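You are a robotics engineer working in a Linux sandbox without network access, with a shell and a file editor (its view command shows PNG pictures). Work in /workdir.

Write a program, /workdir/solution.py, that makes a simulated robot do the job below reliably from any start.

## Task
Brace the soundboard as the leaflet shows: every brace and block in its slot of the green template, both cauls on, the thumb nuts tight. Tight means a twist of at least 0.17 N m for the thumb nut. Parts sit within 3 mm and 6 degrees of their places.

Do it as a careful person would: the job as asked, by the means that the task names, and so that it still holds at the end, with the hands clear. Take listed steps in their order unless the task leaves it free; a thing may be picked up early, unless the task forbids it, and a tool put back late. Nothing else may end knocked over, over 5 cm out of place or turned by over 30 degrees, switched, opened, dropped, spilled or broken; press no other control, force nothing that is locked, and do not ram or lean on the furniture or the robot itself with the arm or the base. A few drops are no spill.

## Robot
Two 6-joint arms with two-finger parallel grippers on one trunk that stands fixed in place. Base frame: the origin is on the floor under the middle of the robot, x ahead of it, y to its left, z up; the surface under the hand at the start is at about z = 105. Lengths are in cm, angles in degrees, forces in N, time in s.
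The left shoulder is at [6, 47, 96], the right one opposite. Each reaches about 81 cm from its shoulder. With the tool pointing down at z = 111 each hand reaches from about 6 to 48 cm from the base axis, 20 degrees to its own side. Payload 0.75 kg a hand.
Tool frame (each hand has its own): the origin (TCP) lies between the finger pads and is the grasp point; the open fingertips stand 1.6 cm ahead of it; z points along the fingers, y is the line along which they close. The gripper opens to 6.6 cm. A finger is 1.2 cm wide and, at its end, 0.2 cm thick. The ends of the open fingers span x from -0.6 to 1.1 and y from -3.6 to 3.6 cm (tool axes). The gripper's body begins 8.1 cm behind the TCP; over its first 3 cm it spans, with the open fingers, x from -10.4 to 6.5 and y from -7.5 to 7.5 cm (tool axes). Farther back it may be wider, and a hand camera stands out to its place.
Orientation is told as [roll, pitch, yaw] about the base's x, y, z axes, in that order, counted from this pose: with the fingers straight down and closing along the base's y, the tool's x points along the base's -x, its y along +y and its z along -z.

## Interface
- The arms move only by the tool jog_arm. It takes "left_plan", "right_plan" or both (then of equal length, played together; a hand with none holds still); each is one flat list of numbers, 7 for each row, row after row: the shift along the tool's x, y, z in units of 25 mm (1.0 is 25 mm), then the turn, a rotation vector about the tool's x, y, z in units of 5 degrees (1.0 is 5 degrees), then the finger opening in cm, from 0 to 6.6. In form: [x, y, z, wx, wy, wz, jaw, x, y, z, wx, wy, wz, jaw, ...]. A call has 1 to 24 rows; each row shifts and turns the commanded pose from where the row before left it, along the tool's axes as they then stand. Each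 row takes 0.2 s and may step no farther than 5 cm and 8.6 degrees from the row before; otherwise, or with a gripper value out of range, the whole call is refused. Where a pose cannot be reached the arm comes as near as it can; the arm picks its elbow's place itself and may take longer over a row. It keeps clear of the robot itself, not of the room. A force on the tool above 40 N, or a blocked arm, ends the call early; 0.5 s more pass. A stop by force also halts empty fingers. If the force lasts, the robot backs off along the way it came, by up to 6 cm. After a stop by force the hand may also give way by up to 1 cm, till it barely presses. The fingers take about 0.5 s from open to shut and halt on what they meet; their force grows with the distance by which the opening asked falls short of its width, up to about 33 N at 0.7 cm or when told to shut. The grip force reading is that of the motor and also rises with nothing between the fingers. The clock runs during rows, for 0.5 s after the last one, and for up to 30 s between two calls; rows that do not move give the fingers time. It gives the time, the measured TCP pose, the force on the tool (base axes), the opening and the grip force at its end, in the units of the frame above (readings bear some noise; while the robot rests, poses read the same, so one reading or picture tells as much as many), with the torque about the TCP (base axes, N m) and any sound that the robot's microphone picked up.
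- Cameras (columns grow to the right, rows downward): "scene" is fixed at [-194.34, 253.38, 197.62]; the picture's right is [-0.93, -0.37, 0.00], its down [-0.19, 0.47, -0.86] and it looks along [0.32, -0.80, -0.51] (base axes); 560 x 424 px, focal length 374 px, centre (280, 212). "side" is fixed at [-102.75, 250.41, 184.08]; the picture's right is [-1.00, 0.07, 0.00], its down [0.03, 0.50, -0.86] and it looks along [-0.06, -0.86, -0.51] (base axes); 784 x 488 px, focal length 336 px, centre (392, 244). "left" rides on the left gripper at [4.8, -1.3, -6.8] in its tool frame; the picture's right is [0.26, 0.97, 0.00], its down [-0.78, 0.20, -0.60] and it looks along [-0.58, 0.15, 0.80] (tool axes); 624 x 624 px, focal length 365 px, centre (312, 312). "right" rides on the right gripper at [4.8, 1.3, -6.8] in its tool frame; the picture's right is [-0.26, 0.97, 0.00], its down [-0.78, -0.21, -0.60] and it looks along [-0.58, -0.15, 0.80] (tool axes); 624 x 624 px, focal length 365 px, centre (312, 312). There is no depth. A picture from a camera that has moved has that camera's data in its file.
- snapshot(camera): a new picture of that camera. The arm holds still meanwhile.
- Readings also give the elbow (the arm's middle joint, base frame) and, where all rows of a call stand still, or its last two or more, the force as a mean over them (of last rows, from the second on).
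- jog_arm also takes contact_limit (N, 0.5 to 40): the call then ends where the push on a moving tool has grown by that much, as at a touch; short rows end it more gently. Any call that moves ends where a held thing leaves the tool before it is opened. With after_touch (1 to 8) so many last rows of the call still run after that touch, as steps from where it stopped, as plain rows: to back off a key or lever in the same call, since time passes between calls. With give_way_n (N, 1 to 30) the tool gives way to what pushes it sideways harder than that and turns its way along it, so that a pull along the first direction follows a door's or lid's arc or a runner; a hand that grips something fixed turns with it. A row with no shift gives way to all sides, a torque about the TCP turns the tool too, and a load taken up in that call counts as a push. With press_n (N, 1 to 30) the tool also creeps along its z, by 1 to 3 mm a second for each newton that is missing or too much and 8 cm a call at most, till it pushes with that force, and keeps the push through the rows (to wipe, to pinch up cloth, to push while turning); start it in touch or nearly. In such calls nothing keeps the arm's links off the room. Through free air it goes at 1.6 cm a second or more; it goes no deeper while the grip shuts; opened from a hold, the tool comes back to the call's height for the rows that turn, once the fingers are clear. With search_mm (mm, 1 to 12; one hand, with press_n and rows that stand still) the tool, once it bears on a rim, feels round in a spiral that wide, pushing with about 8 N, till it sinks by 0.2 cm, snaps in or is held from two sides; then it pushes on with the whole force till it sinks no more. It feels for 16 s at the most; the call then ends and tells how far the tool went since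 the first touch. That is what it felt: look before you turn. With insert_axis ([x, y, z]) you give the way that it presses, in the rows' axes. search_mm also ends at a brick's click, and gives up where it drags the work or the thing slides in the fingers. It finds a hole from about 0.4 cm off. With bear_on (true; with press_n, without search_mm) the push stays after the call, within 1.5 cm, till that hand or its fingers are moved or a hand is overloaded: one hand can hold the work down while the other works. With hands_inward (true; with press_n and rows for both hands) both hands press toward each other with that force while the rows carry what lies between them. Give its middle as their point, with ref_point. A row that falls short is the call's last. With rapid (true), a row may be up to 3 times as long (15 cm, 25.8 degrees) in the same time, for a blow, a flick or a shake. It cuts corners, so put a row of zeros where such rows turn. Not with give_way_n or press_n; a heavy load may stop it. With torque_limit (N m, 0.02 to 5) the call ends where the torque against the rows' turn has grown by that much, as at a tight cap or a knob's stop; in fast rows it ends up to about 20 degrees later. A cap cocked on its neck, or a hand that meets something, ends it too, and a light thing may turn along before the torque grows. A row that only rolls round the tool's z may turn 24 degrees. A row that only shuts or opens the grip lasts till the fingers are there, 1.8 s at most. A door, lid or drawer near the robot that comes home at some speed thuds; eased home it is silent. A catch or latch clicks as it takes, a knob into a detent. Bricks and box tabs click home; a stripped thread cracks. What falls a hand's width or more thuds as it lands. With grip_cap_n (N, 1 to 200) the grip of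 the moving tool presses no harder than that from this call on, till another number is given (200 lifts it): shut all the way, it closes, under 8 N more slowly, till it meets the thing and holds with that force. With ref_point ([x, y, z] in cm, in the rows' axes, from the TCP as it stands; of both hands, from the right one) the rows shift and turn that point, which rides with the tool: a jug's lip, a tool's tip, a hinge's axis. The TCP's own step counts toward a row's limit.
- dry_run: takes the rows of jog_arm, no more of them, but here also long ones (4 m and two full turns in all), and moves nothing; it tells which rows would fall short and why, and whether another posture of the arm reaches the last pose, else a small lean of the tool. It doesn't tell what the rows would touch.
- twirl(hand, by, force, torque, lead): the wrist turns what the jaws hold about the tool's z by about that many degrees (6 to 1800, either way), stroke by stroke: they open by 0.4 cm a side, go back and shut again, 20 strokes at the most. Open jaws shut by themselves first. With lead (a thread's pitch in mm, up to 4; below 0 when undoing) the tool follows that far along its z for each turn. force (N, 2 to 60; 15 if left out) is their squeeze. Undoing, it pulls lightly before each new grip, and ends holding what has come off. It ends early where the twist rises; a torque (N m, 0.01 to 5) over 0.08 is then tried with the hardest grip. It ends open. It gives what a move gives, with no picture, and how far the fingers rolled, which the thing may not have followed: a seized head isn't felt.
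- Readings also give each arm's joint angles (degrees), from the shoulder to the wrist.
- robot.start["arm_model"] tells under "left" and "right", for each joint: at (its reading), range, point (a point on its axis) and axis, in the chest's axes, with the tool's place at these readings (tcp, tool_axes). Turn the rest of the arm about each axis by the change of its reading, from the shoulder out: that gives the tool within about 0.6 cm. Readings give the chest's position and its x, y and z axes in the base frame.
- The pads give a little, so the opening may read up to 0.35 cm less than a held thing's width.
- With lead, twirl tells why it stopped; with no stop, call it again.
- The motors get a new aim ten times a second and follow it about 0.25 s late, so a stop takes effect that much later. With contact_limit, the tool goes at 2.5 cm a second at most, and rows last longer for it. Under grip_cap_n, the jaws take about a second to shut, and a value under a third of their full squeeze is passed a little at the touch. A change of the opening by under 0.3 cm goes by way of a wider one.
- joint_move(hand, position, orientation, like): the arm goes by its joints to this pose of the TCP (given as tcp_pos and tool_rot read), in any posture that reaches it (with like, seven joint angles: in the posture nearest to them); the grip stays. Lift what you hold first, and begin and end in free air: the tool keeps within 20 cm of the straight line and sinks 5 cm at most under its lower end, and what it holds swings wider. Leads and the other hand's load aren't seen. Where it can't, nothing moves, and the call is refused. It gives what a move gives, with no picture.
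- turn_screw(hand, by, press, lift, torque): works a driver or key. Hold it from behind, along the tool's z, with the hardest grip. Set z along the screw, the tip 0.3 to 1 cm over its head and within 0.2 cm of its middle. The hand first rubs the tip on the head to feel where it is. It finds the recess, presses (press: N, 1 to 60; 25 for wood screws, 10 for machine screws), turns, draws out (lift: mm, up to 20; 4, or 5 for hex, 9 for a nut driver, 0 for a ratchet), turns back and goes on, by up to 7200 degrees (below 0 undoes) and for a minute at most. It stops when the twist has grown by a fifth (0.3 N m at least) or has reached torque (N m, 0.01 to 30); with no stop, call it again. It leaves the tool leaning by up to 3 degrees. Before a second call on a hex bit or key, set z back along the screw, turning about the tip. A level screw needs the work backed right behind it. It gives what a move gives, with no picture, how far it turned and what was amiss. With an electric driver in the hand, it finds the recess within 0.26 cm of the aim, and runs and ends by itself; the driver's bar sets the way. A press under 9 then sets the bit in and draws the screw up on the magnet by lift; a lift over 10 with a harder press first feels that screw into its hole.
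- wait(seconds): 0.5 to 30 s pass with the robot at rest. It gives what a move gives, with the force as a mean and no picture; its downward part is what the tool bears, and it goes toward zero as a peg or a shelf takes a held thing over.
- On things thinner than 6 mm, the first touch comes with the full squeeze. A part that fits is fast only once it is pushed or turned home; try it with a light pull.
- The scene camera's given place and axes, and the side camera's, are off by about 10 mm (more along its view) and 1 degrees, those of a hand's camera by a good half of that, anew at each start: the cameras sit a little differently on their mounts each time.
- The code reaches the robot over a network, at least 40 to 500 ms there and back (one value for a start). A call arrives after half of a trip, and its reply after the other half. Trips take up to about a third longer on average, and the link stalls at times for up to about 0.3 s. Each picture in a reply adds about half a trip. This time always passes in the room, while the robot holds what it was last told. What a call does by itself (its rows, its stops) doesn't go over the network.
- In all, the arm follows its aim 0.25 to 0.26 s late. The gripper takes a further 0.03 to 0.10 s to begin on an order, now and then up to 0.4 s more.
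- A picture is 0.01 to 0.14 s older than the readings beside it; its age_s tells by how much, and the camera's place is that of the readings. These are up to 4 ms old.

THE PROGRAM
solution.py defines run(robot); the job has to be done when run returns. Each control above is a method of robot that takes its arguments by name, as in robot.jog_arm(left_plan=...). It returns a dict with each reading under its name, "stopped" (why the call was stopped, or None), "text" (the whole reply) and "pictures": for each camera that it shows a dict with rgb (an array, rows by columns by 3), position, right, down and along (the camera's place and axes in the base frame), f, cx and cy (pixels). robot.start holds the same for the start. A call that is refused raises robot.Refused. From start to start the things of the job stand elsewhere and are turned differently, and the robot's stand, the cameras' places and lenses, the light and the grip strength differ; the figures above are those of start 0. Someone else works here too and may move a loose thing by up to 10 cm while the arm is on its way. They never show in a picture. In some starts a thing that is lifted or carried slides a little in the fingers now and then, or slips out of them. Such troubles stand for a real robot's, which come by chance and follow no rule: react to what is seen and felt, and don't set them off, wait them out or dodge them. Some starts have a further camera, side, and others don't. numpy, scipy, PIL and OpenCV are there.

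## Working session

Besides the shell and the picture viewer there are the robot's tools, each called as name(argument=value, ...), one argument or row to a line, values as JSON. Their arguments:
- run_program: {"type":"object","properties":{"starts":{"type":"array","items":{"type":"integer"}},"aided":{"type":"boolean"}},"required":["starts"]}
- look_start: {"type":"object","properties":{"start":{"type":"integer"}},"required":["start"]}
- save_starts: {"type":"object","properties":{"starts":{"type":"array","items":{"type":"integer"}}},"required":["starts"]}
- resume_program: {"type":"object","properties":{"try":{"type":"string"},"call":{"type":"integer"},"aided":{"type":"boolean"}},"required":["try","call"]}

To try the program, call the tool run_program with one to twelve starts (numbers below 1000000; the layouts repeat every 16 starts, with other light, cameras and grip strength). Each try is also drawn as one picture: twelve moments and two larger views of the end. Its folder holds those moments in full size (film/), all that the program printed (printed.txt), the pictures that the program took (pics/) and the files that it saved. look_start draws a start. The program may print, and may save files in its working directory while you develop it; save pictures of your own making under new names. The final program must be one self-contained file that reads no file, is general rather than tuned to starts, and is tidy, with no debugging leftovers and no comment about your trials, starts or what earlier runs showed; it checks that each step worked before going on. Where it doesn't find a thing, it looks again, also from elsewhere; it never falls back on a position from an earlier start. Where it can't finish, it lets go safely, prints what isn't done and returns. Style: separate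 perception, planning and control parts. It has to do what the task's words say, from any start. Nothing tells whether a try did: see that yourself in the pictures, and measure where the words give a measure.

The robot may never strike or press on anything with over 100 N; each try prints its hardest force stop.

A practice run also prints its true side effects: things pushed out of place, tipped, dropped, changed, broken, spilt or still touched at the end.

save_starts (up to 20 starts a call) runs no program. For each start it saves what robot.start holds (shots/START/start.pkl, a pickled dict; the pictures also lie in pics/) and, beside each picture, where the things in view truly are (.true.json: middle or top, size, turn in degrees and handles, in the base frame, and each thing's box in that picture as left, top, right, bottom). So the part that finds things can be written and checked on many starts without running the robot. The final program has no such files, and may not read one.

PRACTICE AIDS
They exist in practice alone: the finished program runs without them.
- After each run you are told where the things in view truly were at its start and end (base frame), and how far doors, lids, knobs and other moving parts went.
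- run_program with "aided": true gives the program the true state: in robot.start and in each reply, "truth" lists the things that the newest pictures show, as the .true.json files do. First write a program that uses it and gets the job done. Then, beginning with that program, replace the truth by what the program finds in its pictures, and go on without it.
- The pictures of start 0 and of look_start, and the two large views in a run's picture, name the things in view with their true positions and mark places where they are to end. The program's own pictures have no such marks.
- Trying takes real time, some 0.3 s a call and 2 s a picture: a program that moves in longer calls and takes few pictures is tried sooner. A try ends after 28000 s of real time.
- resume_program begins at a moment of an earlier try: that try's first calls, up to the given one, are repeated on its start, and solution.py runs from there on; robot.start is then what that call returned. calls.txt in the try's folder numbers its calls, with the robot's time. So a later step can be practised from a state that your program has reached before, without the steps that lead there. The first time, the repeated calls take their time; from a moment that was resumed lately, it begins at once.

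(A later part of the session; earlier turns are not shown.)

View /workdir/tmp/a.png

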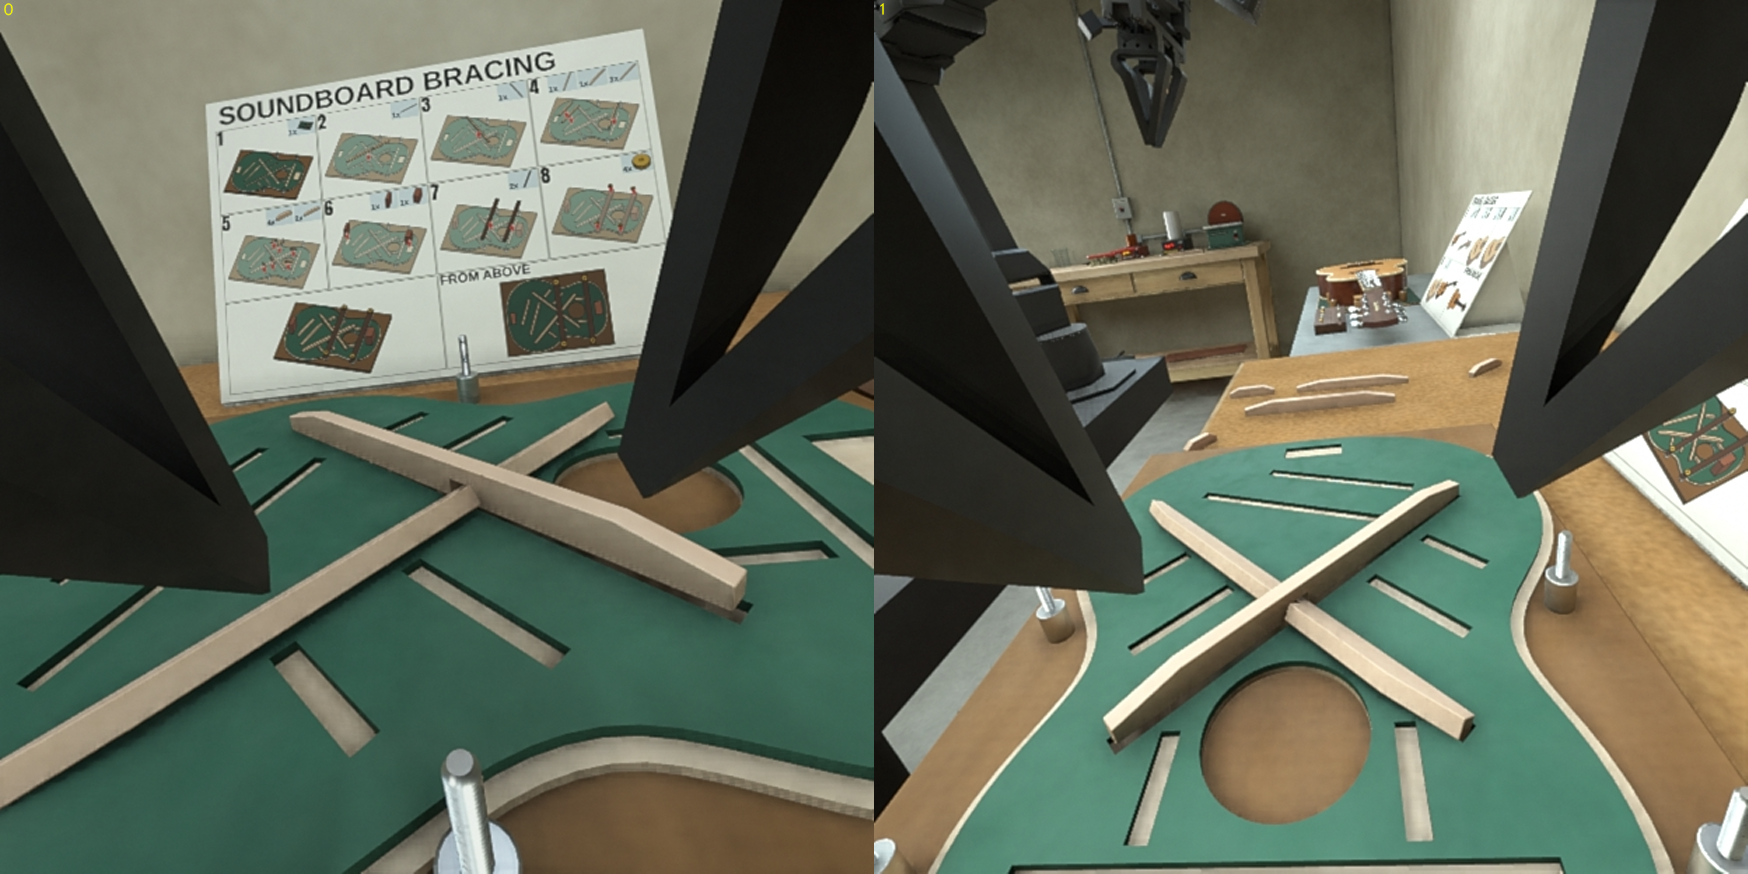

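```bash
cd /workdir; wc -l src/*.py; ls dev
```

```text
   351 src/a_geometry.py
   383 src/b_vision.py
   316 src/c_parts.py
   252 src/d_scene.py
   425 src/e_planning.py
   158 src/f_control.py
   194 src/g_rig.py
   338 src/h_hands.py
   279 src/i_job.py
  2696 total
__pycache__
_e.py
ba0.pkl
ba0.py
ba0.txt
core.py
e1.py
e2.py
ed.py
edit.sh
err0.py
err1.py
explib.py
fing0.py
geo1.py
geo2.py
kin.py
layouts.pkl
layouts.py
lint.py
logs.py
mo.pkl
mock.py
mont.py
off.py
ortho.py
plt.py
rv.py
seats.py
sol_cross.py
sol_full.py
t_board.py
t_bt.py
t_cal.py
t_dbg.py
t_env.py
t_fm.py
t_goal.py
t_hand.py
t_hold.py
t_hov.py
t_hz.py
t_k.py
t_lag.py
t_log.py
t_miss.py
t_nut.py
t_plan.py
t_prof.py
t_shape.py
t_smoke.py
t_spot.py
t_stiff.py
t_str.py
t_tilt.py
t_tip.py
t_tr.py
t_x.py
t_y.py
t_z.py
taps.sh
x.py
```

```bash
cd /workdir; cat src/i_job.py
```

```text
# ======================================================================================
# The job
# ======================================================================================

SLOT_PLACES, CAUL_PLACES, NUT_PLACES = ([n for n, (kind, _) in enumerate(PLACES) if kind.family in families]
                                        for families in (("brace", "block"), ("caul",), ("nut",)))


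class Job(Hands):
    """Works through the leaflet, looking again and retrying where a step fails."""

    def attempt(self, step, *arguments, tries=4):
        """Repeats a step till it reports success, tidying up after each setback. Tells whether it succeeded."""
        trouble = None
        for _ in range(tries):
            try:
                if trouble:
                    self.recover(trouble)
                trouble = None
                if step(*arguments):
                    return True
            except (Setback, ValueError, cv2.error) as setback:
                say('SETBACK', repr(setback), clock(self), '' if isinstance(setback, Setback) else __import__('traceback').format_exc())
                trouble = setback
        if trouble:
            self.recover(trouble)
        return False

    def back_off(self, side):
        """Lifts a hand clear of what is under it. Gives the part that has slipped out of it, if one has."""
        arm, load = self.arms[side], self.loads[side]
        slipped = load and arm.gap < load.grasp.width - 0.45 and load.part
        if load:
            load.part.pose = arm.tool @ load.hold
        if slipped:
            self.loads[side] = None
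        if arm.tool[2, 3] < 92:
            if not self.loads[side]:
                arm.relax()
                arm.set_jaw(min(6.6, max(arm.jaw, arm.gap + 1.0)))
            arm.follow(straight(arm.tool, within_reach(self.calibration, side, shifted(arm.tool, 4 * UP)), 1.0))
        arm.anchor()
        return slipped

    def recover(self, trouble):
        """Gets the hands free and the knowledge of the scene right again."""
        lost = [part for part in map(self.back_off, SIDES) if part] + ([trouble.part] if isinstance(trouble, Lost) else [])
        self.scene.parts = [p for p in self.scene.parts if p not in lost]
        for side in SIDES:
            if self.loads[side]:
                self.set_aside(side)
        for part in lost:
            self.search(part.centre * (1, 1, 0) + TABLE_Z * UP)
        if not lost and self.scene.home is not None:
            self.scene.loosen_board(0.3, 1.0)
            self.sight_board_anew(min(SIDES, key=self.at_rest))

    def occupant(self, number):
        return next((p for p in self.scene.parts if p.slot == number), None)

    def choose(self, number, shunned):
        """The loose part that is easiest to bring to a place."""
        kind, goals = PLACES[number][0], self.scene.board @ ways_to_lie(number)
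        if not any(p.kind is kind and not p.placed for p in self.scene.parts):
            self.search(carry(self.scene.home, (0, 35 if kind.family == "brace" else -35, TABLE_Z)))
        parts = [p for p in self.scene.parts if p.kind is kind and not p.placed]
        if not parts:
            raise Setback(f"no {kind.name} is to be seen")
        return min(parts, key=lambda p: plan_carries(self.scene, p, goals, shunned)[1]) if len(parts) > 1 else parts[0]

    def find_notch(self, side, part):
        """Turns a cross brace's frame towards its notch."""
        for _ in range(3):
            if abs(part.notch_votes) < 0.8:
                self.inspect(side, part, None, [part.pose[:3, 1], -part.pose[:3, 1]] * (part.kind is UPPER_CROSS))
        say('  votes %.2f' % part.notch_votes)
        if part.notch_votes < 0:
            part.pose, part.notch_votes = part.pose @ HALF_TURN, -part.notch_votes

    def take(self, part, places, shunned):
        """Picks a part up to bring it to one of the places (board's frame). Gives the arm and the place.

        Where it takes several carries, the first is made, and there is nothing to give.
        """
        def plan():
            carries, _ = plan_carries(self.scene, part, self.scene.board @ places, shunned)
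            if carries is None or part.kind is not kind:
                raise Setback(f"the {kind.name} can't be brought to its place")
            return carries

        kind = part.kind
        first = plan()[0]
        self.inspect(first.side, part, part.pose @ first.grasp.tool)
        if kind.notch:
            self.find_notch(first.side, part)
        first, *later = plan()
        say(' carry', part.kind.name, f6(part.centre), '>'.join(c.side[0] + gdesc(c.grasp) for c in [first] + later), 't', clock(self))
        place = inverse(self.scene.board) @ first.goal
        self.use(first.side)
        shunned.append((first.side, first.grasp))
        self.grip(first.side, part, first.grasp, first.goal if later else part.pose)
        self.lift(first.side)
        if not later:
            return first.side, place
        self.put_down(first.side, first.goal)
        shunned.clear()
        return None, None

    def shunt(self, part, goal, shunned):
        """Makes one carry towards getting a part out of the board's way to a point."""
        rests = places_on_bench(self.scene, self.scene.relief(part), part.kind)
        rests = rests[~self.scene.in_the_way(goal, carry_all(rests, 1.05 * PART_SKIN[part.kind]))]
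        side, place = self.take(part, inverse(self.scene.board) @ rests, shunned)
        if side:
            self.put_down(side, self.scene.board @ place)

    def move_board(self, goal):
        """Clears the way and slides the board to a point of the bench, in stages."""
        shunned = []
        for _ in range(14):
            lack, obstacles = goal - self.scene.board[:3, 3], self.scene.obstacles(goal)
            if np.linalg.norm(lack) < 1.3:
                return True
            if obstacles:
                self.shunt(obstacles[0], goal, shunned)
            else:
                self.slide_board(lack / np.ceil(np.linalg.norm(lack) / 11))
        return False

    def advance(self, number, shunned):
        """Makes one carry towards filling a place. Tells whether the place is now filled."""
        part = self.choose(number, shunned)
        side, place = self.take(part, ways_to_lie(number), shunned)
        if side is None:
            return False
        load = self.loads[side]
        if not self.seat(side, place):
            raise Setback(f"the {part.kind.name} didn't go into its place")
        for _ in range(2 * (part.kind is UPPER_CROSS)):
            if self.leave(side, number, place):
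                return True
            self.grip(side, part, load.grasp, load.refuge)
            self.mesh(side, self.scene.board @ place)
        return self.leave(side, number, place)

    def leave(self, side, number, place):
        """Lets go of the held part in its place. Tells whether it is seen to be at home there."""
        part = self.loads[side].part
        self.release(side)
        part.slot, part.turned = number, 0.0
        part.pose = self.scene.board @ (nut_place(number, 0) if part.kind is NUT else place)
        return self.confirm(side, part)

    def confirm(self, side, part):
        """Looks, from both sides if need be, whether a part is at home in its place. If not, it counts as loose again."""
        views, sides = [], [part.pose[:3, 1], -part.pose[:3, 1]]
        for limit in (0.16, 0.22):
            views.append(self.look_at(side, part.solid.corners, None, max(16, 0.9 * part.kind.size[0]), 38, sides))
            misfit = self.scene.misfit_in_place(views, part)
            say('  confirm %.2f' % misfit, 'TRUE', true_offset(self, part))
            if misfit < limit + 0.1 * (part.slot not in SLOT_PLACES):
                return True
            sides = [min(sides, key=lambda s: s @ (views[0].camera[:3, 3] - part.centre))]
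        part.slot, part.pose = None, shifted(part.pose, 0.15 * UP)
        return False

    def fill(self, number):
        """Brings a place within reach and puts the right part into it, unless it is there."""
        self.attempt(self.berth_for, number, tries=3)
        return bool(self.occupant(number)) or self.attempt(self.advance, number, [], tries=9)

    def draw_board(self):
        """Draws the board nearer, as far as it rests safely on the bench, so that the arms reach all its places."""
        pull = np.clip(-self.scene.bench_limits()[0][0] - FOOT_X - 1.7, 0, 5.6)
        return self.move_board(carry(self.scene.home, (-pull, 0, 0)))

    def return_board(self):
        """Slides the board back to just short of where it was, clear of the leaflet."""
        return self.move_board(carry(self.scene.home, (-2.4, 0, 0)))

    def berth_for(self, number):
        """Slides the board sideways, if a place is too far from both arms."""
        berth = plan_berth(self.scene, number)
        say(' berth', number, berth)
        return berth is None or self.move_board(berth)

    def fasten(self, number):
        """Puts a nut on a stud, unless one is there, and tightens it."""
        return self.fill(number) and self.attempt(lambda: self.screw_down(self.occupant(number)))

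    def fasten_all(self):
        """Tightens the nuts, the near ones first. Tightening one end of a caul may slacken the other, which is tried again."""
        queue = sorted(NUT_PLACES, key=lambda n: PLACES[n][1][0, 3])
        for _ in range(10):
            number = queue.pop(0)
            before = self.occupant(number).turned if self.occupant(number) else 0
            if self.fasten(number) and self.occupant(number).turned > before + 60:
                mate = next(n for n in NUT_PLACES if n != number and PLACES[n][1][1, 3] == PLACES[number][1][1, 3])
                queue += [mate] * (mate not in queue)
            dump(self, 'n%d' % _)
            if not queue:
                break

    def review(self, numbers):
        """Looks once more at parts that are in their places; those that have come out count as loose again."""
        parts = [p for p in map(self.occupant, numbers) if p and p.kind is not LOWER_CROSS]
        for side in SIDES:
            own = [p for p in parts if self.nearer_side(p.centre) == side]
            view = own and self.look_at(side, np.vstack([p.solid.corners for p in own]), None, 26, 30)
            for part in own:
                if self.scene.misfit_in_place([view], part) > 0.22:
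                    self.confirm(side, part)
        return True

    def fill_all(self, numbers):
        """Fills places in their order, then checks them all. Tells whether all are filled."""
        for _ in range(3):
            for number in numbers:
                if not self.occupant(number):
                    if not self.fill(number):
                        return False
                    dump(self, 'p%d' % number)
            self.attempt(self.review, numbers)
            if all(map(self.occupant, numbers)):
                return True
        return False

    def take_stock(self):
        views = self.find_board() if min(self.scene.counts[side, "board"] for side in SIDES) < 2 else []
        self.survey()
        for view in views:
            self.scene.locate(view)
            self.scene.learn_parts(view)
        self.complete_survey()
        return True

    def brace(self):
        """Does the job, step by step."""
        if self.attempt(self.take_stock):
            dump(self, 'survey')
            self.attempt(self.draw_board)
            dump(self, 'drawn')
            self.assemble()

    def assemble(self):
        if self.fill_all(SLOT_PLACES) and self.fill_all(CAUL_PLACES):
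            self.fasten_all()
        self.attempt(self.return_board)

    def clear_hands(self):
        """Sets down what the hands still hold and draws them back."""
        for side in SIDES:
            if self.loads[side]:
                self.set_aside(side)
            self.rest(side)
        return True

    def undone(self):
        """What is left to do, in words."""
        left = [f"a {kind.name} isn't in its place" for n, (kind, _) in enumerate(PLACES) if not self.occupant(n)]
        left += ["a thumb nut isn't tight" for p in self.scene.parts if p.placed and p.kind is NUT and not p.tight]
        if self.scene.home is not None and np.linalg.norm(difference(self.scene.home, self.scene.board)[:3]) > 4.5:
            left.append("the board isn't back in its place")
        return left


def run(robot):
    job = Job(robot)
    try:
        job.brace()
    except Setback as setback:
        print("Stopped:", setback)
    try:
        job.attempt(job.clear_hands)
    except Setback as setback:
        print("The hands couldn't be drawn back:", setback)
    print("Not done: " + "; ".join(job.undone()) if job.undone() else "The soundboard is braced.")
```

```bash
cd /workdir; cat src/h_hands.py
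```

```text
IN_PADS = (0, 2, 4)
LEDGES = {UPPER_CROSS: LOWER_CROSS.size[2], CAUL: STUD_TOP_Z - COLLAR_Z, NUT: STUD_TOP_Z - COLLAR_Z - CAUL.size[2]}
SWAYS = {"brace": ((0.25, 0.3, 0), (0.35, 0.3, 0.8), (0.25, 0.2, 0.5), (0.5, 0.45, 1.2)),
         "block": ((0.25, 0.25, 0), (0.35, 0.35, 1.5), (0.2, 0.2, 1), (0.5, 0.5, 2.5)),
         "caul": ((0.25, 0.25, 0), (0.35, 0.3, 0.6), (0.2, 0.2, 0.4), (0.55, 0.4, 1)),
         "nut": ((0.15, 0.15, 0), (0.22, 0.22, 0), (0.12, 0.12, 0), (0.3, 0.3, 0))}
PRESSES = ((3.5, 1.0, 0.5), (1.8, 1.8, 1.0), (6, 1.8, 1.0), (8, 2.2, 1.5))
MESHES = ((0.3, 0.3, 0.4), (0.4, 0.4, 1.0), (0.2, 0.2, 1.6), (0.55, 0.55, 0.8), (0.4, 0.4, 1.0))
LONGEST_LEAD = 5.8           # how far a command may lead the hand before the arm counts as blocked
SNUG, TIGHT = 0.22, 0.42     # twists as read, in N m: more than a free nut gives, and ample


class Hands(Rig):
    """Takes parts up, sets them down and fits them into their places."""

    def grip(self, side, part, grasp, refuge):
        """Takes hold of a part."""
        arm = self.arms[side]
        rise = UP * (part.kind.size[2] - carry(grasp.tool, (PAD_X, 0, TIP_Z))[2] + 1.8)
        self.travel(side, shifted(part.pose @ grasp.tool, rise), grasp.opening)
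        if not self.scene.track(self.look(side), part) and part.on_bench:
            raise Lost(part)
        tool = part.pose @ grasp.tool
        arm.settle(shifted(tool, rise * 0.7), 0.25, 1)
        arm.follow(straight(shifted(tool, rise * 0.7), tool, 0.8))
        arm.settle(tool, 0.15, 2)
        miss = difference(tool, arm.tool)
        if np.linalg.norm(miss[:3]) < 0.5:
            arm.set_jaw(0.0)
        say('  pick miss', f6(miss[:3]), 'gap', arm.gap, 'after', f6(difference(tool, arm.tool)[:3]))
        if not -0.4 < arm.gap - grasp.width < 0.15:
            arm.set_jaw(grasp.opening)
            arm.follow(straight(arm.tool, shifted(tool, rise)))
            raise Setback(f"the fingers missed the {part.kind.name}") if part.on_bench else Lost(part)
        tip = carry(inverse(part.pose) @ arm.tool, (PAD_X, 0, TIP_Z)) - carry(grasp.tool, (PAD_X, 0, TIP_Z))
        pitch = difference(tool, arm.tool)[4]
        along = grasp.held[:3, :3] @ np.diag([1, 0, 1]) @ grasp.held[:3, :3].T
        held = shifted(grasp.held, along @ tip) @ pose((PAD_X, 0, TIP_Z)) @ pose(rotation=rot(1, pitch)) @ pose((-PAD_X, 0, -TIP_Z))
        self.loads[side] = Load(part, grasp, inverse(held), refuge)
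        part.slot = None

    def lift(self, side):
        arm = self.arms[side]
        if not arm.follow(straight(arm.tool, shifted(arm.tool, UP * 1.5), 0.75)):
            raise Setback(arm.stopped)

    def check_hold(self, side):
        """Measures how the part sits in the fingers."""
        load, view = self.loads[side], self.look(side)
        kind, guess = load.part.kind, view.tool @ load.hold
        crosswise = abs(load.hold[1, 0]) > 0.7 and kind is not NUT
        in_pads = (1, 2, 3) if crosswise else (0, 1, 2) if kind is NUT else IN_PADS
        spread = np.array([0.04, 0.04, 0.08, 0.4, 0.4, 0.3])
        spread[in_pads[0]], spread[2] = 0.12, 0.02 if load.felt else 0.1
        fit = fit_part(kind, guess, [view], (), range(6), spread)
        found = search_part(kind, guess, view, in_pads, (0.8, 0.5, 0.5 if kind is NUT else 6))
        slid = fit_part(kind, found, [view], (), range(6), spread * 2)
        say('  hold', *[f and '[%s | %.2f]' % (f6(difference(guess, f.pose)), f.agreement) for f in (fit, slid)])
        if slid and slid.agreement > (fit.agreement if fit else 0) + 0.15:
            fit = slid
        if fit and fit.agreement > 0.4:
            load.hold = nudged(load.hold, believed_step(kind, guess, fit, view))

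    def bring(self, side, goal, height):
        """Carries the held part to that height over its goal."""
        self.travel(side, shifted(goal, UP * height) @ inverse(self.loads[side].hold))

    def work(self, side, goal, way):
        """Takes the held part along a way of poses and pushes in its goal's frame. Gives the height at which it ends."""
        arm, hold, (poses, pushes) = self.arms[side], self.loads[side].hold, way
        if not arm.follow(goal @ poses @ inverse(hold), in_touch=True, pushes=pushes @ goal[:3, :3].T):
            raise Setback(arm.stopped)
        say('   work%d' % len(poses), f6(difference(goal, arm.tool @ hold)), arm.force, live(self, self.loads[side].part))
        return self.offset(side, goal)[2]

    def offset(self, side, goal):
        """Where the held part is, in its goal's frame."""
        return (inverse(goal) @ self.arms[side].tool @ self.loads[side].hold)[:3, 3]

    def release(self, side):
        """Lets go of the held part where it is, and lifts the fingers off it."""
        arm, load = self.arms[side], self.loads[side]
        tool = arm.tool
        load.part.pose = tool @ load.hold
        arm.relax(3.0)
        say('   relaxed', f6(arm.tool[:3, 3] - tool[:3, 3]))
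        if arm.tool[2, 3] > tool[2, 3] + 0.12:
            arm.follow([tool] * 2, pushes=[-2.0 * UP] * 2)
        arm.set_jaw(load.grasp.opening)
        say('   opened', f6(arm.tool[:3, 3] - tool[:3, 3]))
        self.loads[side] = None
        rise = load.part.kind.size[2] - carry(inverse(load.hold), (PAD_X, 0, TIP_Z))[2] + 1.0
        arm.follow(straight(tool, shifted(tool, UP * rise), 0.8))

    def put_down(self, side, goal):
        """Sets the held part down on a flat surface."""
        part = self.loads[side].part
        self.bring(side, goal, 1.2)
        self.check_hold(side)
        self.work(side, goal, touch_way(0.9))
        self.release(side)
        part.pose, part.distance = laid_flat(part.pose, goal[2, 3]), np.inf

    def set_aside(self, side):
        """Sets the held part down at the handiest free place."""
        load, relief = self.loads[side], self.scene.relief(self.loads[side].part)
        rests = np.concatenate([places(self.scene, relief, load.part.kind) for places in (places_on_bench, places_on_template)])
        rests = np.concatenate([rests, rests @ HALF_TURN])
        tools = rests @ inverse(load.hold)
        costs = posture_costs(self.calibration, side, tools) + np.linalg.norm(difference(self.arms[side].tool, tools), axis=1) / 30
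        for n in np.argsort(costs)[:100]:
            if np.isfinite(costs[n]) and hand_is_clear(relief, tools[n], (load.grasp.width + 0.4, load.grasp.opening)):
                return self.put_down(side, rests[n])
        return self.put_down(side, load.refuge)

    def hover(self, side, goal, height):
        """Brings the held part to that height over its goal, from above."""
        arm, held = self.arms[side], inverse(self.loads[side].hold)
        for _ in range(3):
            arm.follow([shifted(goal, UP * (height + h)) @ held for h in (0.5, 0.6, 0.4, 0.2, 0)])
            arm.learn_lag(0.3)
            say('   hover', f6(self.offset(side, goal) - height * UP))
            if np.linalg.norm(self.offset(side, goal) - height * UP) < 0.42:
                break

    def touch_down(self, side, spot):
        """Touches the held part down at a pose where it finds a firm rest, to learn how far it stands out of the fingers."""
        load = self.loads[side]
        self.arms[side].follow([shifted(spot, 0.9 * UP) @ inverse(load.hold)])
        error = self.work(side, spot, touch_way(0.6))
        if abs(error) < 0.6:
            load.hold, load.felt = shifted(load.hold, -error * load.hold[:3, 2]), True

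    def press_home(self, side, goal, height, home):
        """Works a part that has found its way in down to that height. Tells whether it got there."""
        for press in PRESSES:
            while True:
                before, height = height, self.work(side, goal, circling_way(max(height - 0.6, home - 0.1), *press))
                if height < home:
                    return True
                if height > before - 0.15:
                    break
        return False

    def straddle(self, side, goal):
        """Taps the upper cross brace on the lower one, beside that one's notch, till its own notch slips over it.

        Rubbing would roll the lower one over. Each tap goes where the notch is then likeliest to fit. Tells whether it did.
        """
        load, top = self.loads[side], goal @ pose((0, 0.75, LOWER_CROSS.size[2]))
        self.touch_down(side, top @ pose((0.7, 0, 0)))
        spots = np.arange(-0.8, 0.8, 0.01)
        chances, landed, bias = (1 + (spots / 0.2) ** 2) ** -1.5, 0.7, 0.0
        for _ in range(25):
            aim = spots[gaussian_filter1d(chances, 7).argmax()]
            height = self.work(side, top, tap_way(landed, aim - bias))
            landed = self.offset(side, top)[0]
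            say('   tap %.2f %.2f' % (aim, landed), full(self, 'lower cross'))
            if height < -0.27:
                load.hold = load.hold @ pose((-landed, 0, 0))
                self.work(side, goal, slide_way((0, 0.75, 1.6 + height), (0, 0.3, 0.8)))
                return True
            bias += 0.4 * (landed - aim)
            chances *= 1 - 0.8 * np.exp(-((spots - landed) / 0.06) ** 2)
        return False

    def mesh(self, side, goal):
        """Works the upper cross brace on through the lower one's notch and into its slot.

        It is not lifted again, as it would take the lower one along, and it is moved lengthwise only once both notches hold.
        """
        offset, stalls = self.offset(side, goal), 0
        lowest = offset[2]
        while offset[2] > 0.05 and stalls < (2 if lowest < 0.15 else 8):
            locked = offset[2] < 0.6
            along, across, twist = MESHES[stalls % len(MESHES)]
            aim = goal @ pose(np.clip(-offset, -0.4, 0.4) * (locked, 1, 0) * bool(stalls))
            say('   mesh', stalls, f6(offset), full(self, 'lower cross'))
            if locked and stalls % 2:
                height = self.work(side, goal, circling_way(0, 2.0, 2.2 + 0.2 * stalls, 1.0))
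            else:
                height = self.work(side, aim, sway_way(offset[2], 0.1, along * locked, across, twist, 0.1))
            stalls, lowest = (0, height) if height < lowest - 0.15 else (stalls + 1, lowest)
            offset = self.offset(side, goal)

    def seat(self, side, place):
        """Fits the held part into a place, given in the board's frame. Tells whether it felt it go in."""
        kind = self.loads[side].part.kind
        ledge, slotted = LEDGES.get(kind, SLOT_DEPTH), kind.family in ("brace", "block")
        home = 0.05 if slotted else 0.2 + NUT_RUN * (kind is NUT)
        for sway in SWAYS[kind.family]:
            self.bring(side, self.scene.board @ place, ledge + 1.2)
            self.check_hold(side)
            goal = self.scene.board @ place
            self.scene.loosen_board(0.05, 0.12)
            if kind is UPPER_CROSS:
                if self.straddle(side, goal):
                    self.mesh(side, goal)
                    return True
                continue
            if slotted:
                self.touch_down(side, goal @ pose((0.6 * bool(kind.notch), 0.6, SLOT_DEPTH)))
            for sink in (0.6, 0.1, 0.6):
                self.hover(side, goal, ledge + 0.45)
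                say('   sway', sway, sink)
                height = self.work(side, goal, sway_way(ledge, 0.3, *sway, sink))
                if height > ledge - (0.12 if slotted else 0.3):
                    continue
                if height < home - 0.05 or self.press_home(side, goal, height, home):
                    return True
                break
        return False

    def drag(self, arm, shift, width, lift):
        """Moves the gripped board by so much, leading the hand by what it has failed to follow. Gives how far it got.

        The arm is stiff along its reach but weak across it. Where it is too weak, it rocks the board in and out.
        """
        start, way, moved, lead, rock = arm.tool, unit(shift), np.zeros(3), np.zeros(2), 0.0
        outward = unit((start[:3, 3] - shoulder(arm.side)) * (1, 1, 0))
        across = np.cross(UP, outward)
        for beat in range(12 + int(2.5 * np.linalg.norm(shift))):
            lack = shift - moved
            say('   drag', f6(lack[:2]), f6(lead), rock, arm.gap, arm.force, board_truth(self) or full(self, 'caul'))
            if lack @ way < 0.6 or abs(arm.gap - width) > 0.4:
                break
            stride = lack - way * (max(0.0, lack @ way - 1.5) + 0.3)
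            push = (5 * lead[0] + rock * (-1) ** beat) * outward + lift * UP
            tools = shifted(start, moved + lead[1] * across + np.linspace(0, stride, 4)[1:])
            went = arm.follow(tools, in_touch=True, pushes=[push] * len(tools))
            before, moved = moved, (arm.tool[:3, 3] - start[:3, 3]) * (1, 1, 0)
            if not went:
                break
            lead = np.clip(lead + np.array([outward, across]) @ (before + stride - moved), (-3.5, -LONGEST_LEAD), (3.5, LONGEST_LEAD))
            if abs(lead[1]) == LONGEST_LEAD and (moved - before) @ way < 0.4:
                rock = min(rock + 2.5, 12.5)
        return moved

    def slide_board(self, shift):
        """Slides the board over the bench by a caul, a cross brace or a stud."""
        plan = plan_handle(self.scene, shift)
        if plan is None:
            raise Setback("no handle of the board is in reach")
        side, handle, grasp, lift = plan
        paint(self.scene.bare, carry(self.scene.board, BOARD_SOLID.corners), 1)
        arm = self.use(side)
        self.travel(side, shifted(self.scene.board @ handle @ grasp.tool, 5 * UP), grasp.opening)
        self.look(side)
        tool = self.scene.board @ handle @ grasp.tool
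        arm.follow(straight(arm.tool, tool, 1.0))
        arm.settle(tool, 0.2, 2)
        arm.set_jaw(0.0)
        moved = self.drag(arm, shift, grasp.width, lift)
        arm.relax()
        arm.set_jaw(grasp.opening)
        self.scene.loosen_board(0.6, 3.0, shifted(self.scene.board, moved))
        arm.follow(straight(arm.tool, shifted(arm.tool, 5 * UP), 1.0))
        self.sight_board_anew(side)

    def centre_on(self, side, nut):
        """Measures where a nut is, from between the open fingers, in case the board has crept."""
        if not self.scene.track_nut(self.look(side), nut):
            raise Setback("the thumb nut isn't on its stud")

    def grip_nut(self, arm, tools):
        """Opens the hand, swings it back along a stroke and shuts it on the nut."""
        at = np.linalg.norm(difference(arm.tool, tools)[:, 3:], axis=1).argmin()
        if not arm.follow([*tools[at:2:-4], tools[1], tools[0], tools[0]], NUT_OPENING, jaw_first=True, rapid=True):
            raise Setback(arm.stopped)
        arm.anchor()
        if np.linalg.norm(difference(arm.tool, tools[0])[:3]) > 0.3:
            arm.follow([tools[0]])
            arm.settle(tools[0], 0.3, 2)
        miss = carry(arm.tool, (PAD_X, 0, 1.1)) - carry(tools[0], (PAD_X, 0, 1.1))
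        arm.set_jaw(0.0)
        say('   grip', f6(miss), arm.gap)
        if abs(arm.gap - NUT_GAP) > 0.25:
            raise Setback("the fingers missed the thumb nut")

    def spin_nut(self, arm, nut, sweep):
        """Turns the gripped nut by up to so much. Tells whether it ran freely."""
        quick = tilt_of(arm.tool) > 168 and nut.turned + sweep < NUT_TURN - 150
        angles = np.linspace(0, sweep, int(sweep / (20 if quick else 8)) + 2)[1:]
        arm.follow(turned_about(arm.tool, nut.centre, angles), torque_limit=0.15 if quick else 0.1, rapid=bool(quick))
        return not arm.stopped and arm.torque[2] < SNUG

    def prove_tight(self, arm, nut, sweep):
        """Turns the gripped nut on in small steps. Tells whether the twist rose to that of a tight nut, and held."""
        twists = []
        for tool in turned_about(arm.tool, nut.centre, np.arange(4, min(sweep, 48) + 1, 4)):
            if not arm.follow([tool], in_touch=bool(twists)):
                raise Setback(arm.stopped)
            twists.append(arm.torque[2])
            if twists[-1] > TIGHT or (len(twists) > 2 and twists[-3] > SNUG and np.mean(twists[-3:]) > SNUG):
                say('   proof', f6(twists), 'ok')
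                return True
        say('   proof', f6(twists))
        return False

    def screw_down(self, nut):
        """Turns a nut that sits on its stud, stroke by stroke, till it is tight. Tells whether it is."""
        side, stroke = best_stroke(self.scene, nut.slot, self.scene.board)
        if len(stroke) < 5:
            raise Setback("no room to turn the thumb nut")
        arm, seat = self.use(side), (self.scene.board @ PLACES[nut.slot][1])[:3, 3]
        stroke, middle, sweep = shifted(stroke, -seat), len(stroke) // 2, 5 * len(stroke) - 5
        nut.pose = self.scene.board @ nut_place(nut.slot, nut.turned)
        say(' screw', nut.slot, side, sweep, 'lean %.0f' % (180 - tilt_of(stroke[0])), 't', clock(self))
        self.travel(side, shifted(stroke[middle], nut.pose[:3, 3] + 2.5 * UP), NUT_OPENING)
        self.centre_on(side, nut)
        arm.follow([shifted(stroke[middle], nut.pose[:3, 3] + h * UP) for h in (1.6, 0.8, 0)])
        free, nut.tight = nut.turned < NUT_TURN, False
        for count in range(1, int(1.6 * NUT_TURN / sweep) + 6):
            self.grip_nut(arm, shifted(stroke, nut.pose[:3, 3]))
            gripped, before = arm.tool, nut_place(nut.slot, nut.turned)
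            if free:
                free = self.spin_nut(arm, nut, sweep)
            else:
                nut.tight = self.prove_tight(arm, nut, sweep)
                free = arm.torque[2] < 0.7 * SNUG
            nut.turned += (20 - yaw_of(arm.tool @ inverse(gripped))) % 360 - 20
            nut.pose = nut.pose @ inverse(before) @ nut_place(nut.slot, nut.turned)
            say('  stroke %.0f' % nut.turned, free, arm.torque[2], arm.gap, live(self, nut), board_truth(self))
            if nut.tight or not free or count % 5 == 0:
                arm.relax()
                arm.set_jaw(NUT_OPENING)
                arm.anchor()
                if nut.tight:
                    break
                self.scene.loosen_board(0.1, 0.3)
                self.centre_on(side, nut)
        arm.follow(straight(arm.tool, shifted(arm.tool, 3 * UP), 1.0), NUT_OPENING, jaw_first=True)
        nut.pose = self.scene.board @ nut_place(nut.slot, NUT_TURN if nut.tight else nut.turned)
        self.scene.loosen_board(0.3, 1.0)
        self.sight_board_anew(side)
        return nut.tight
```

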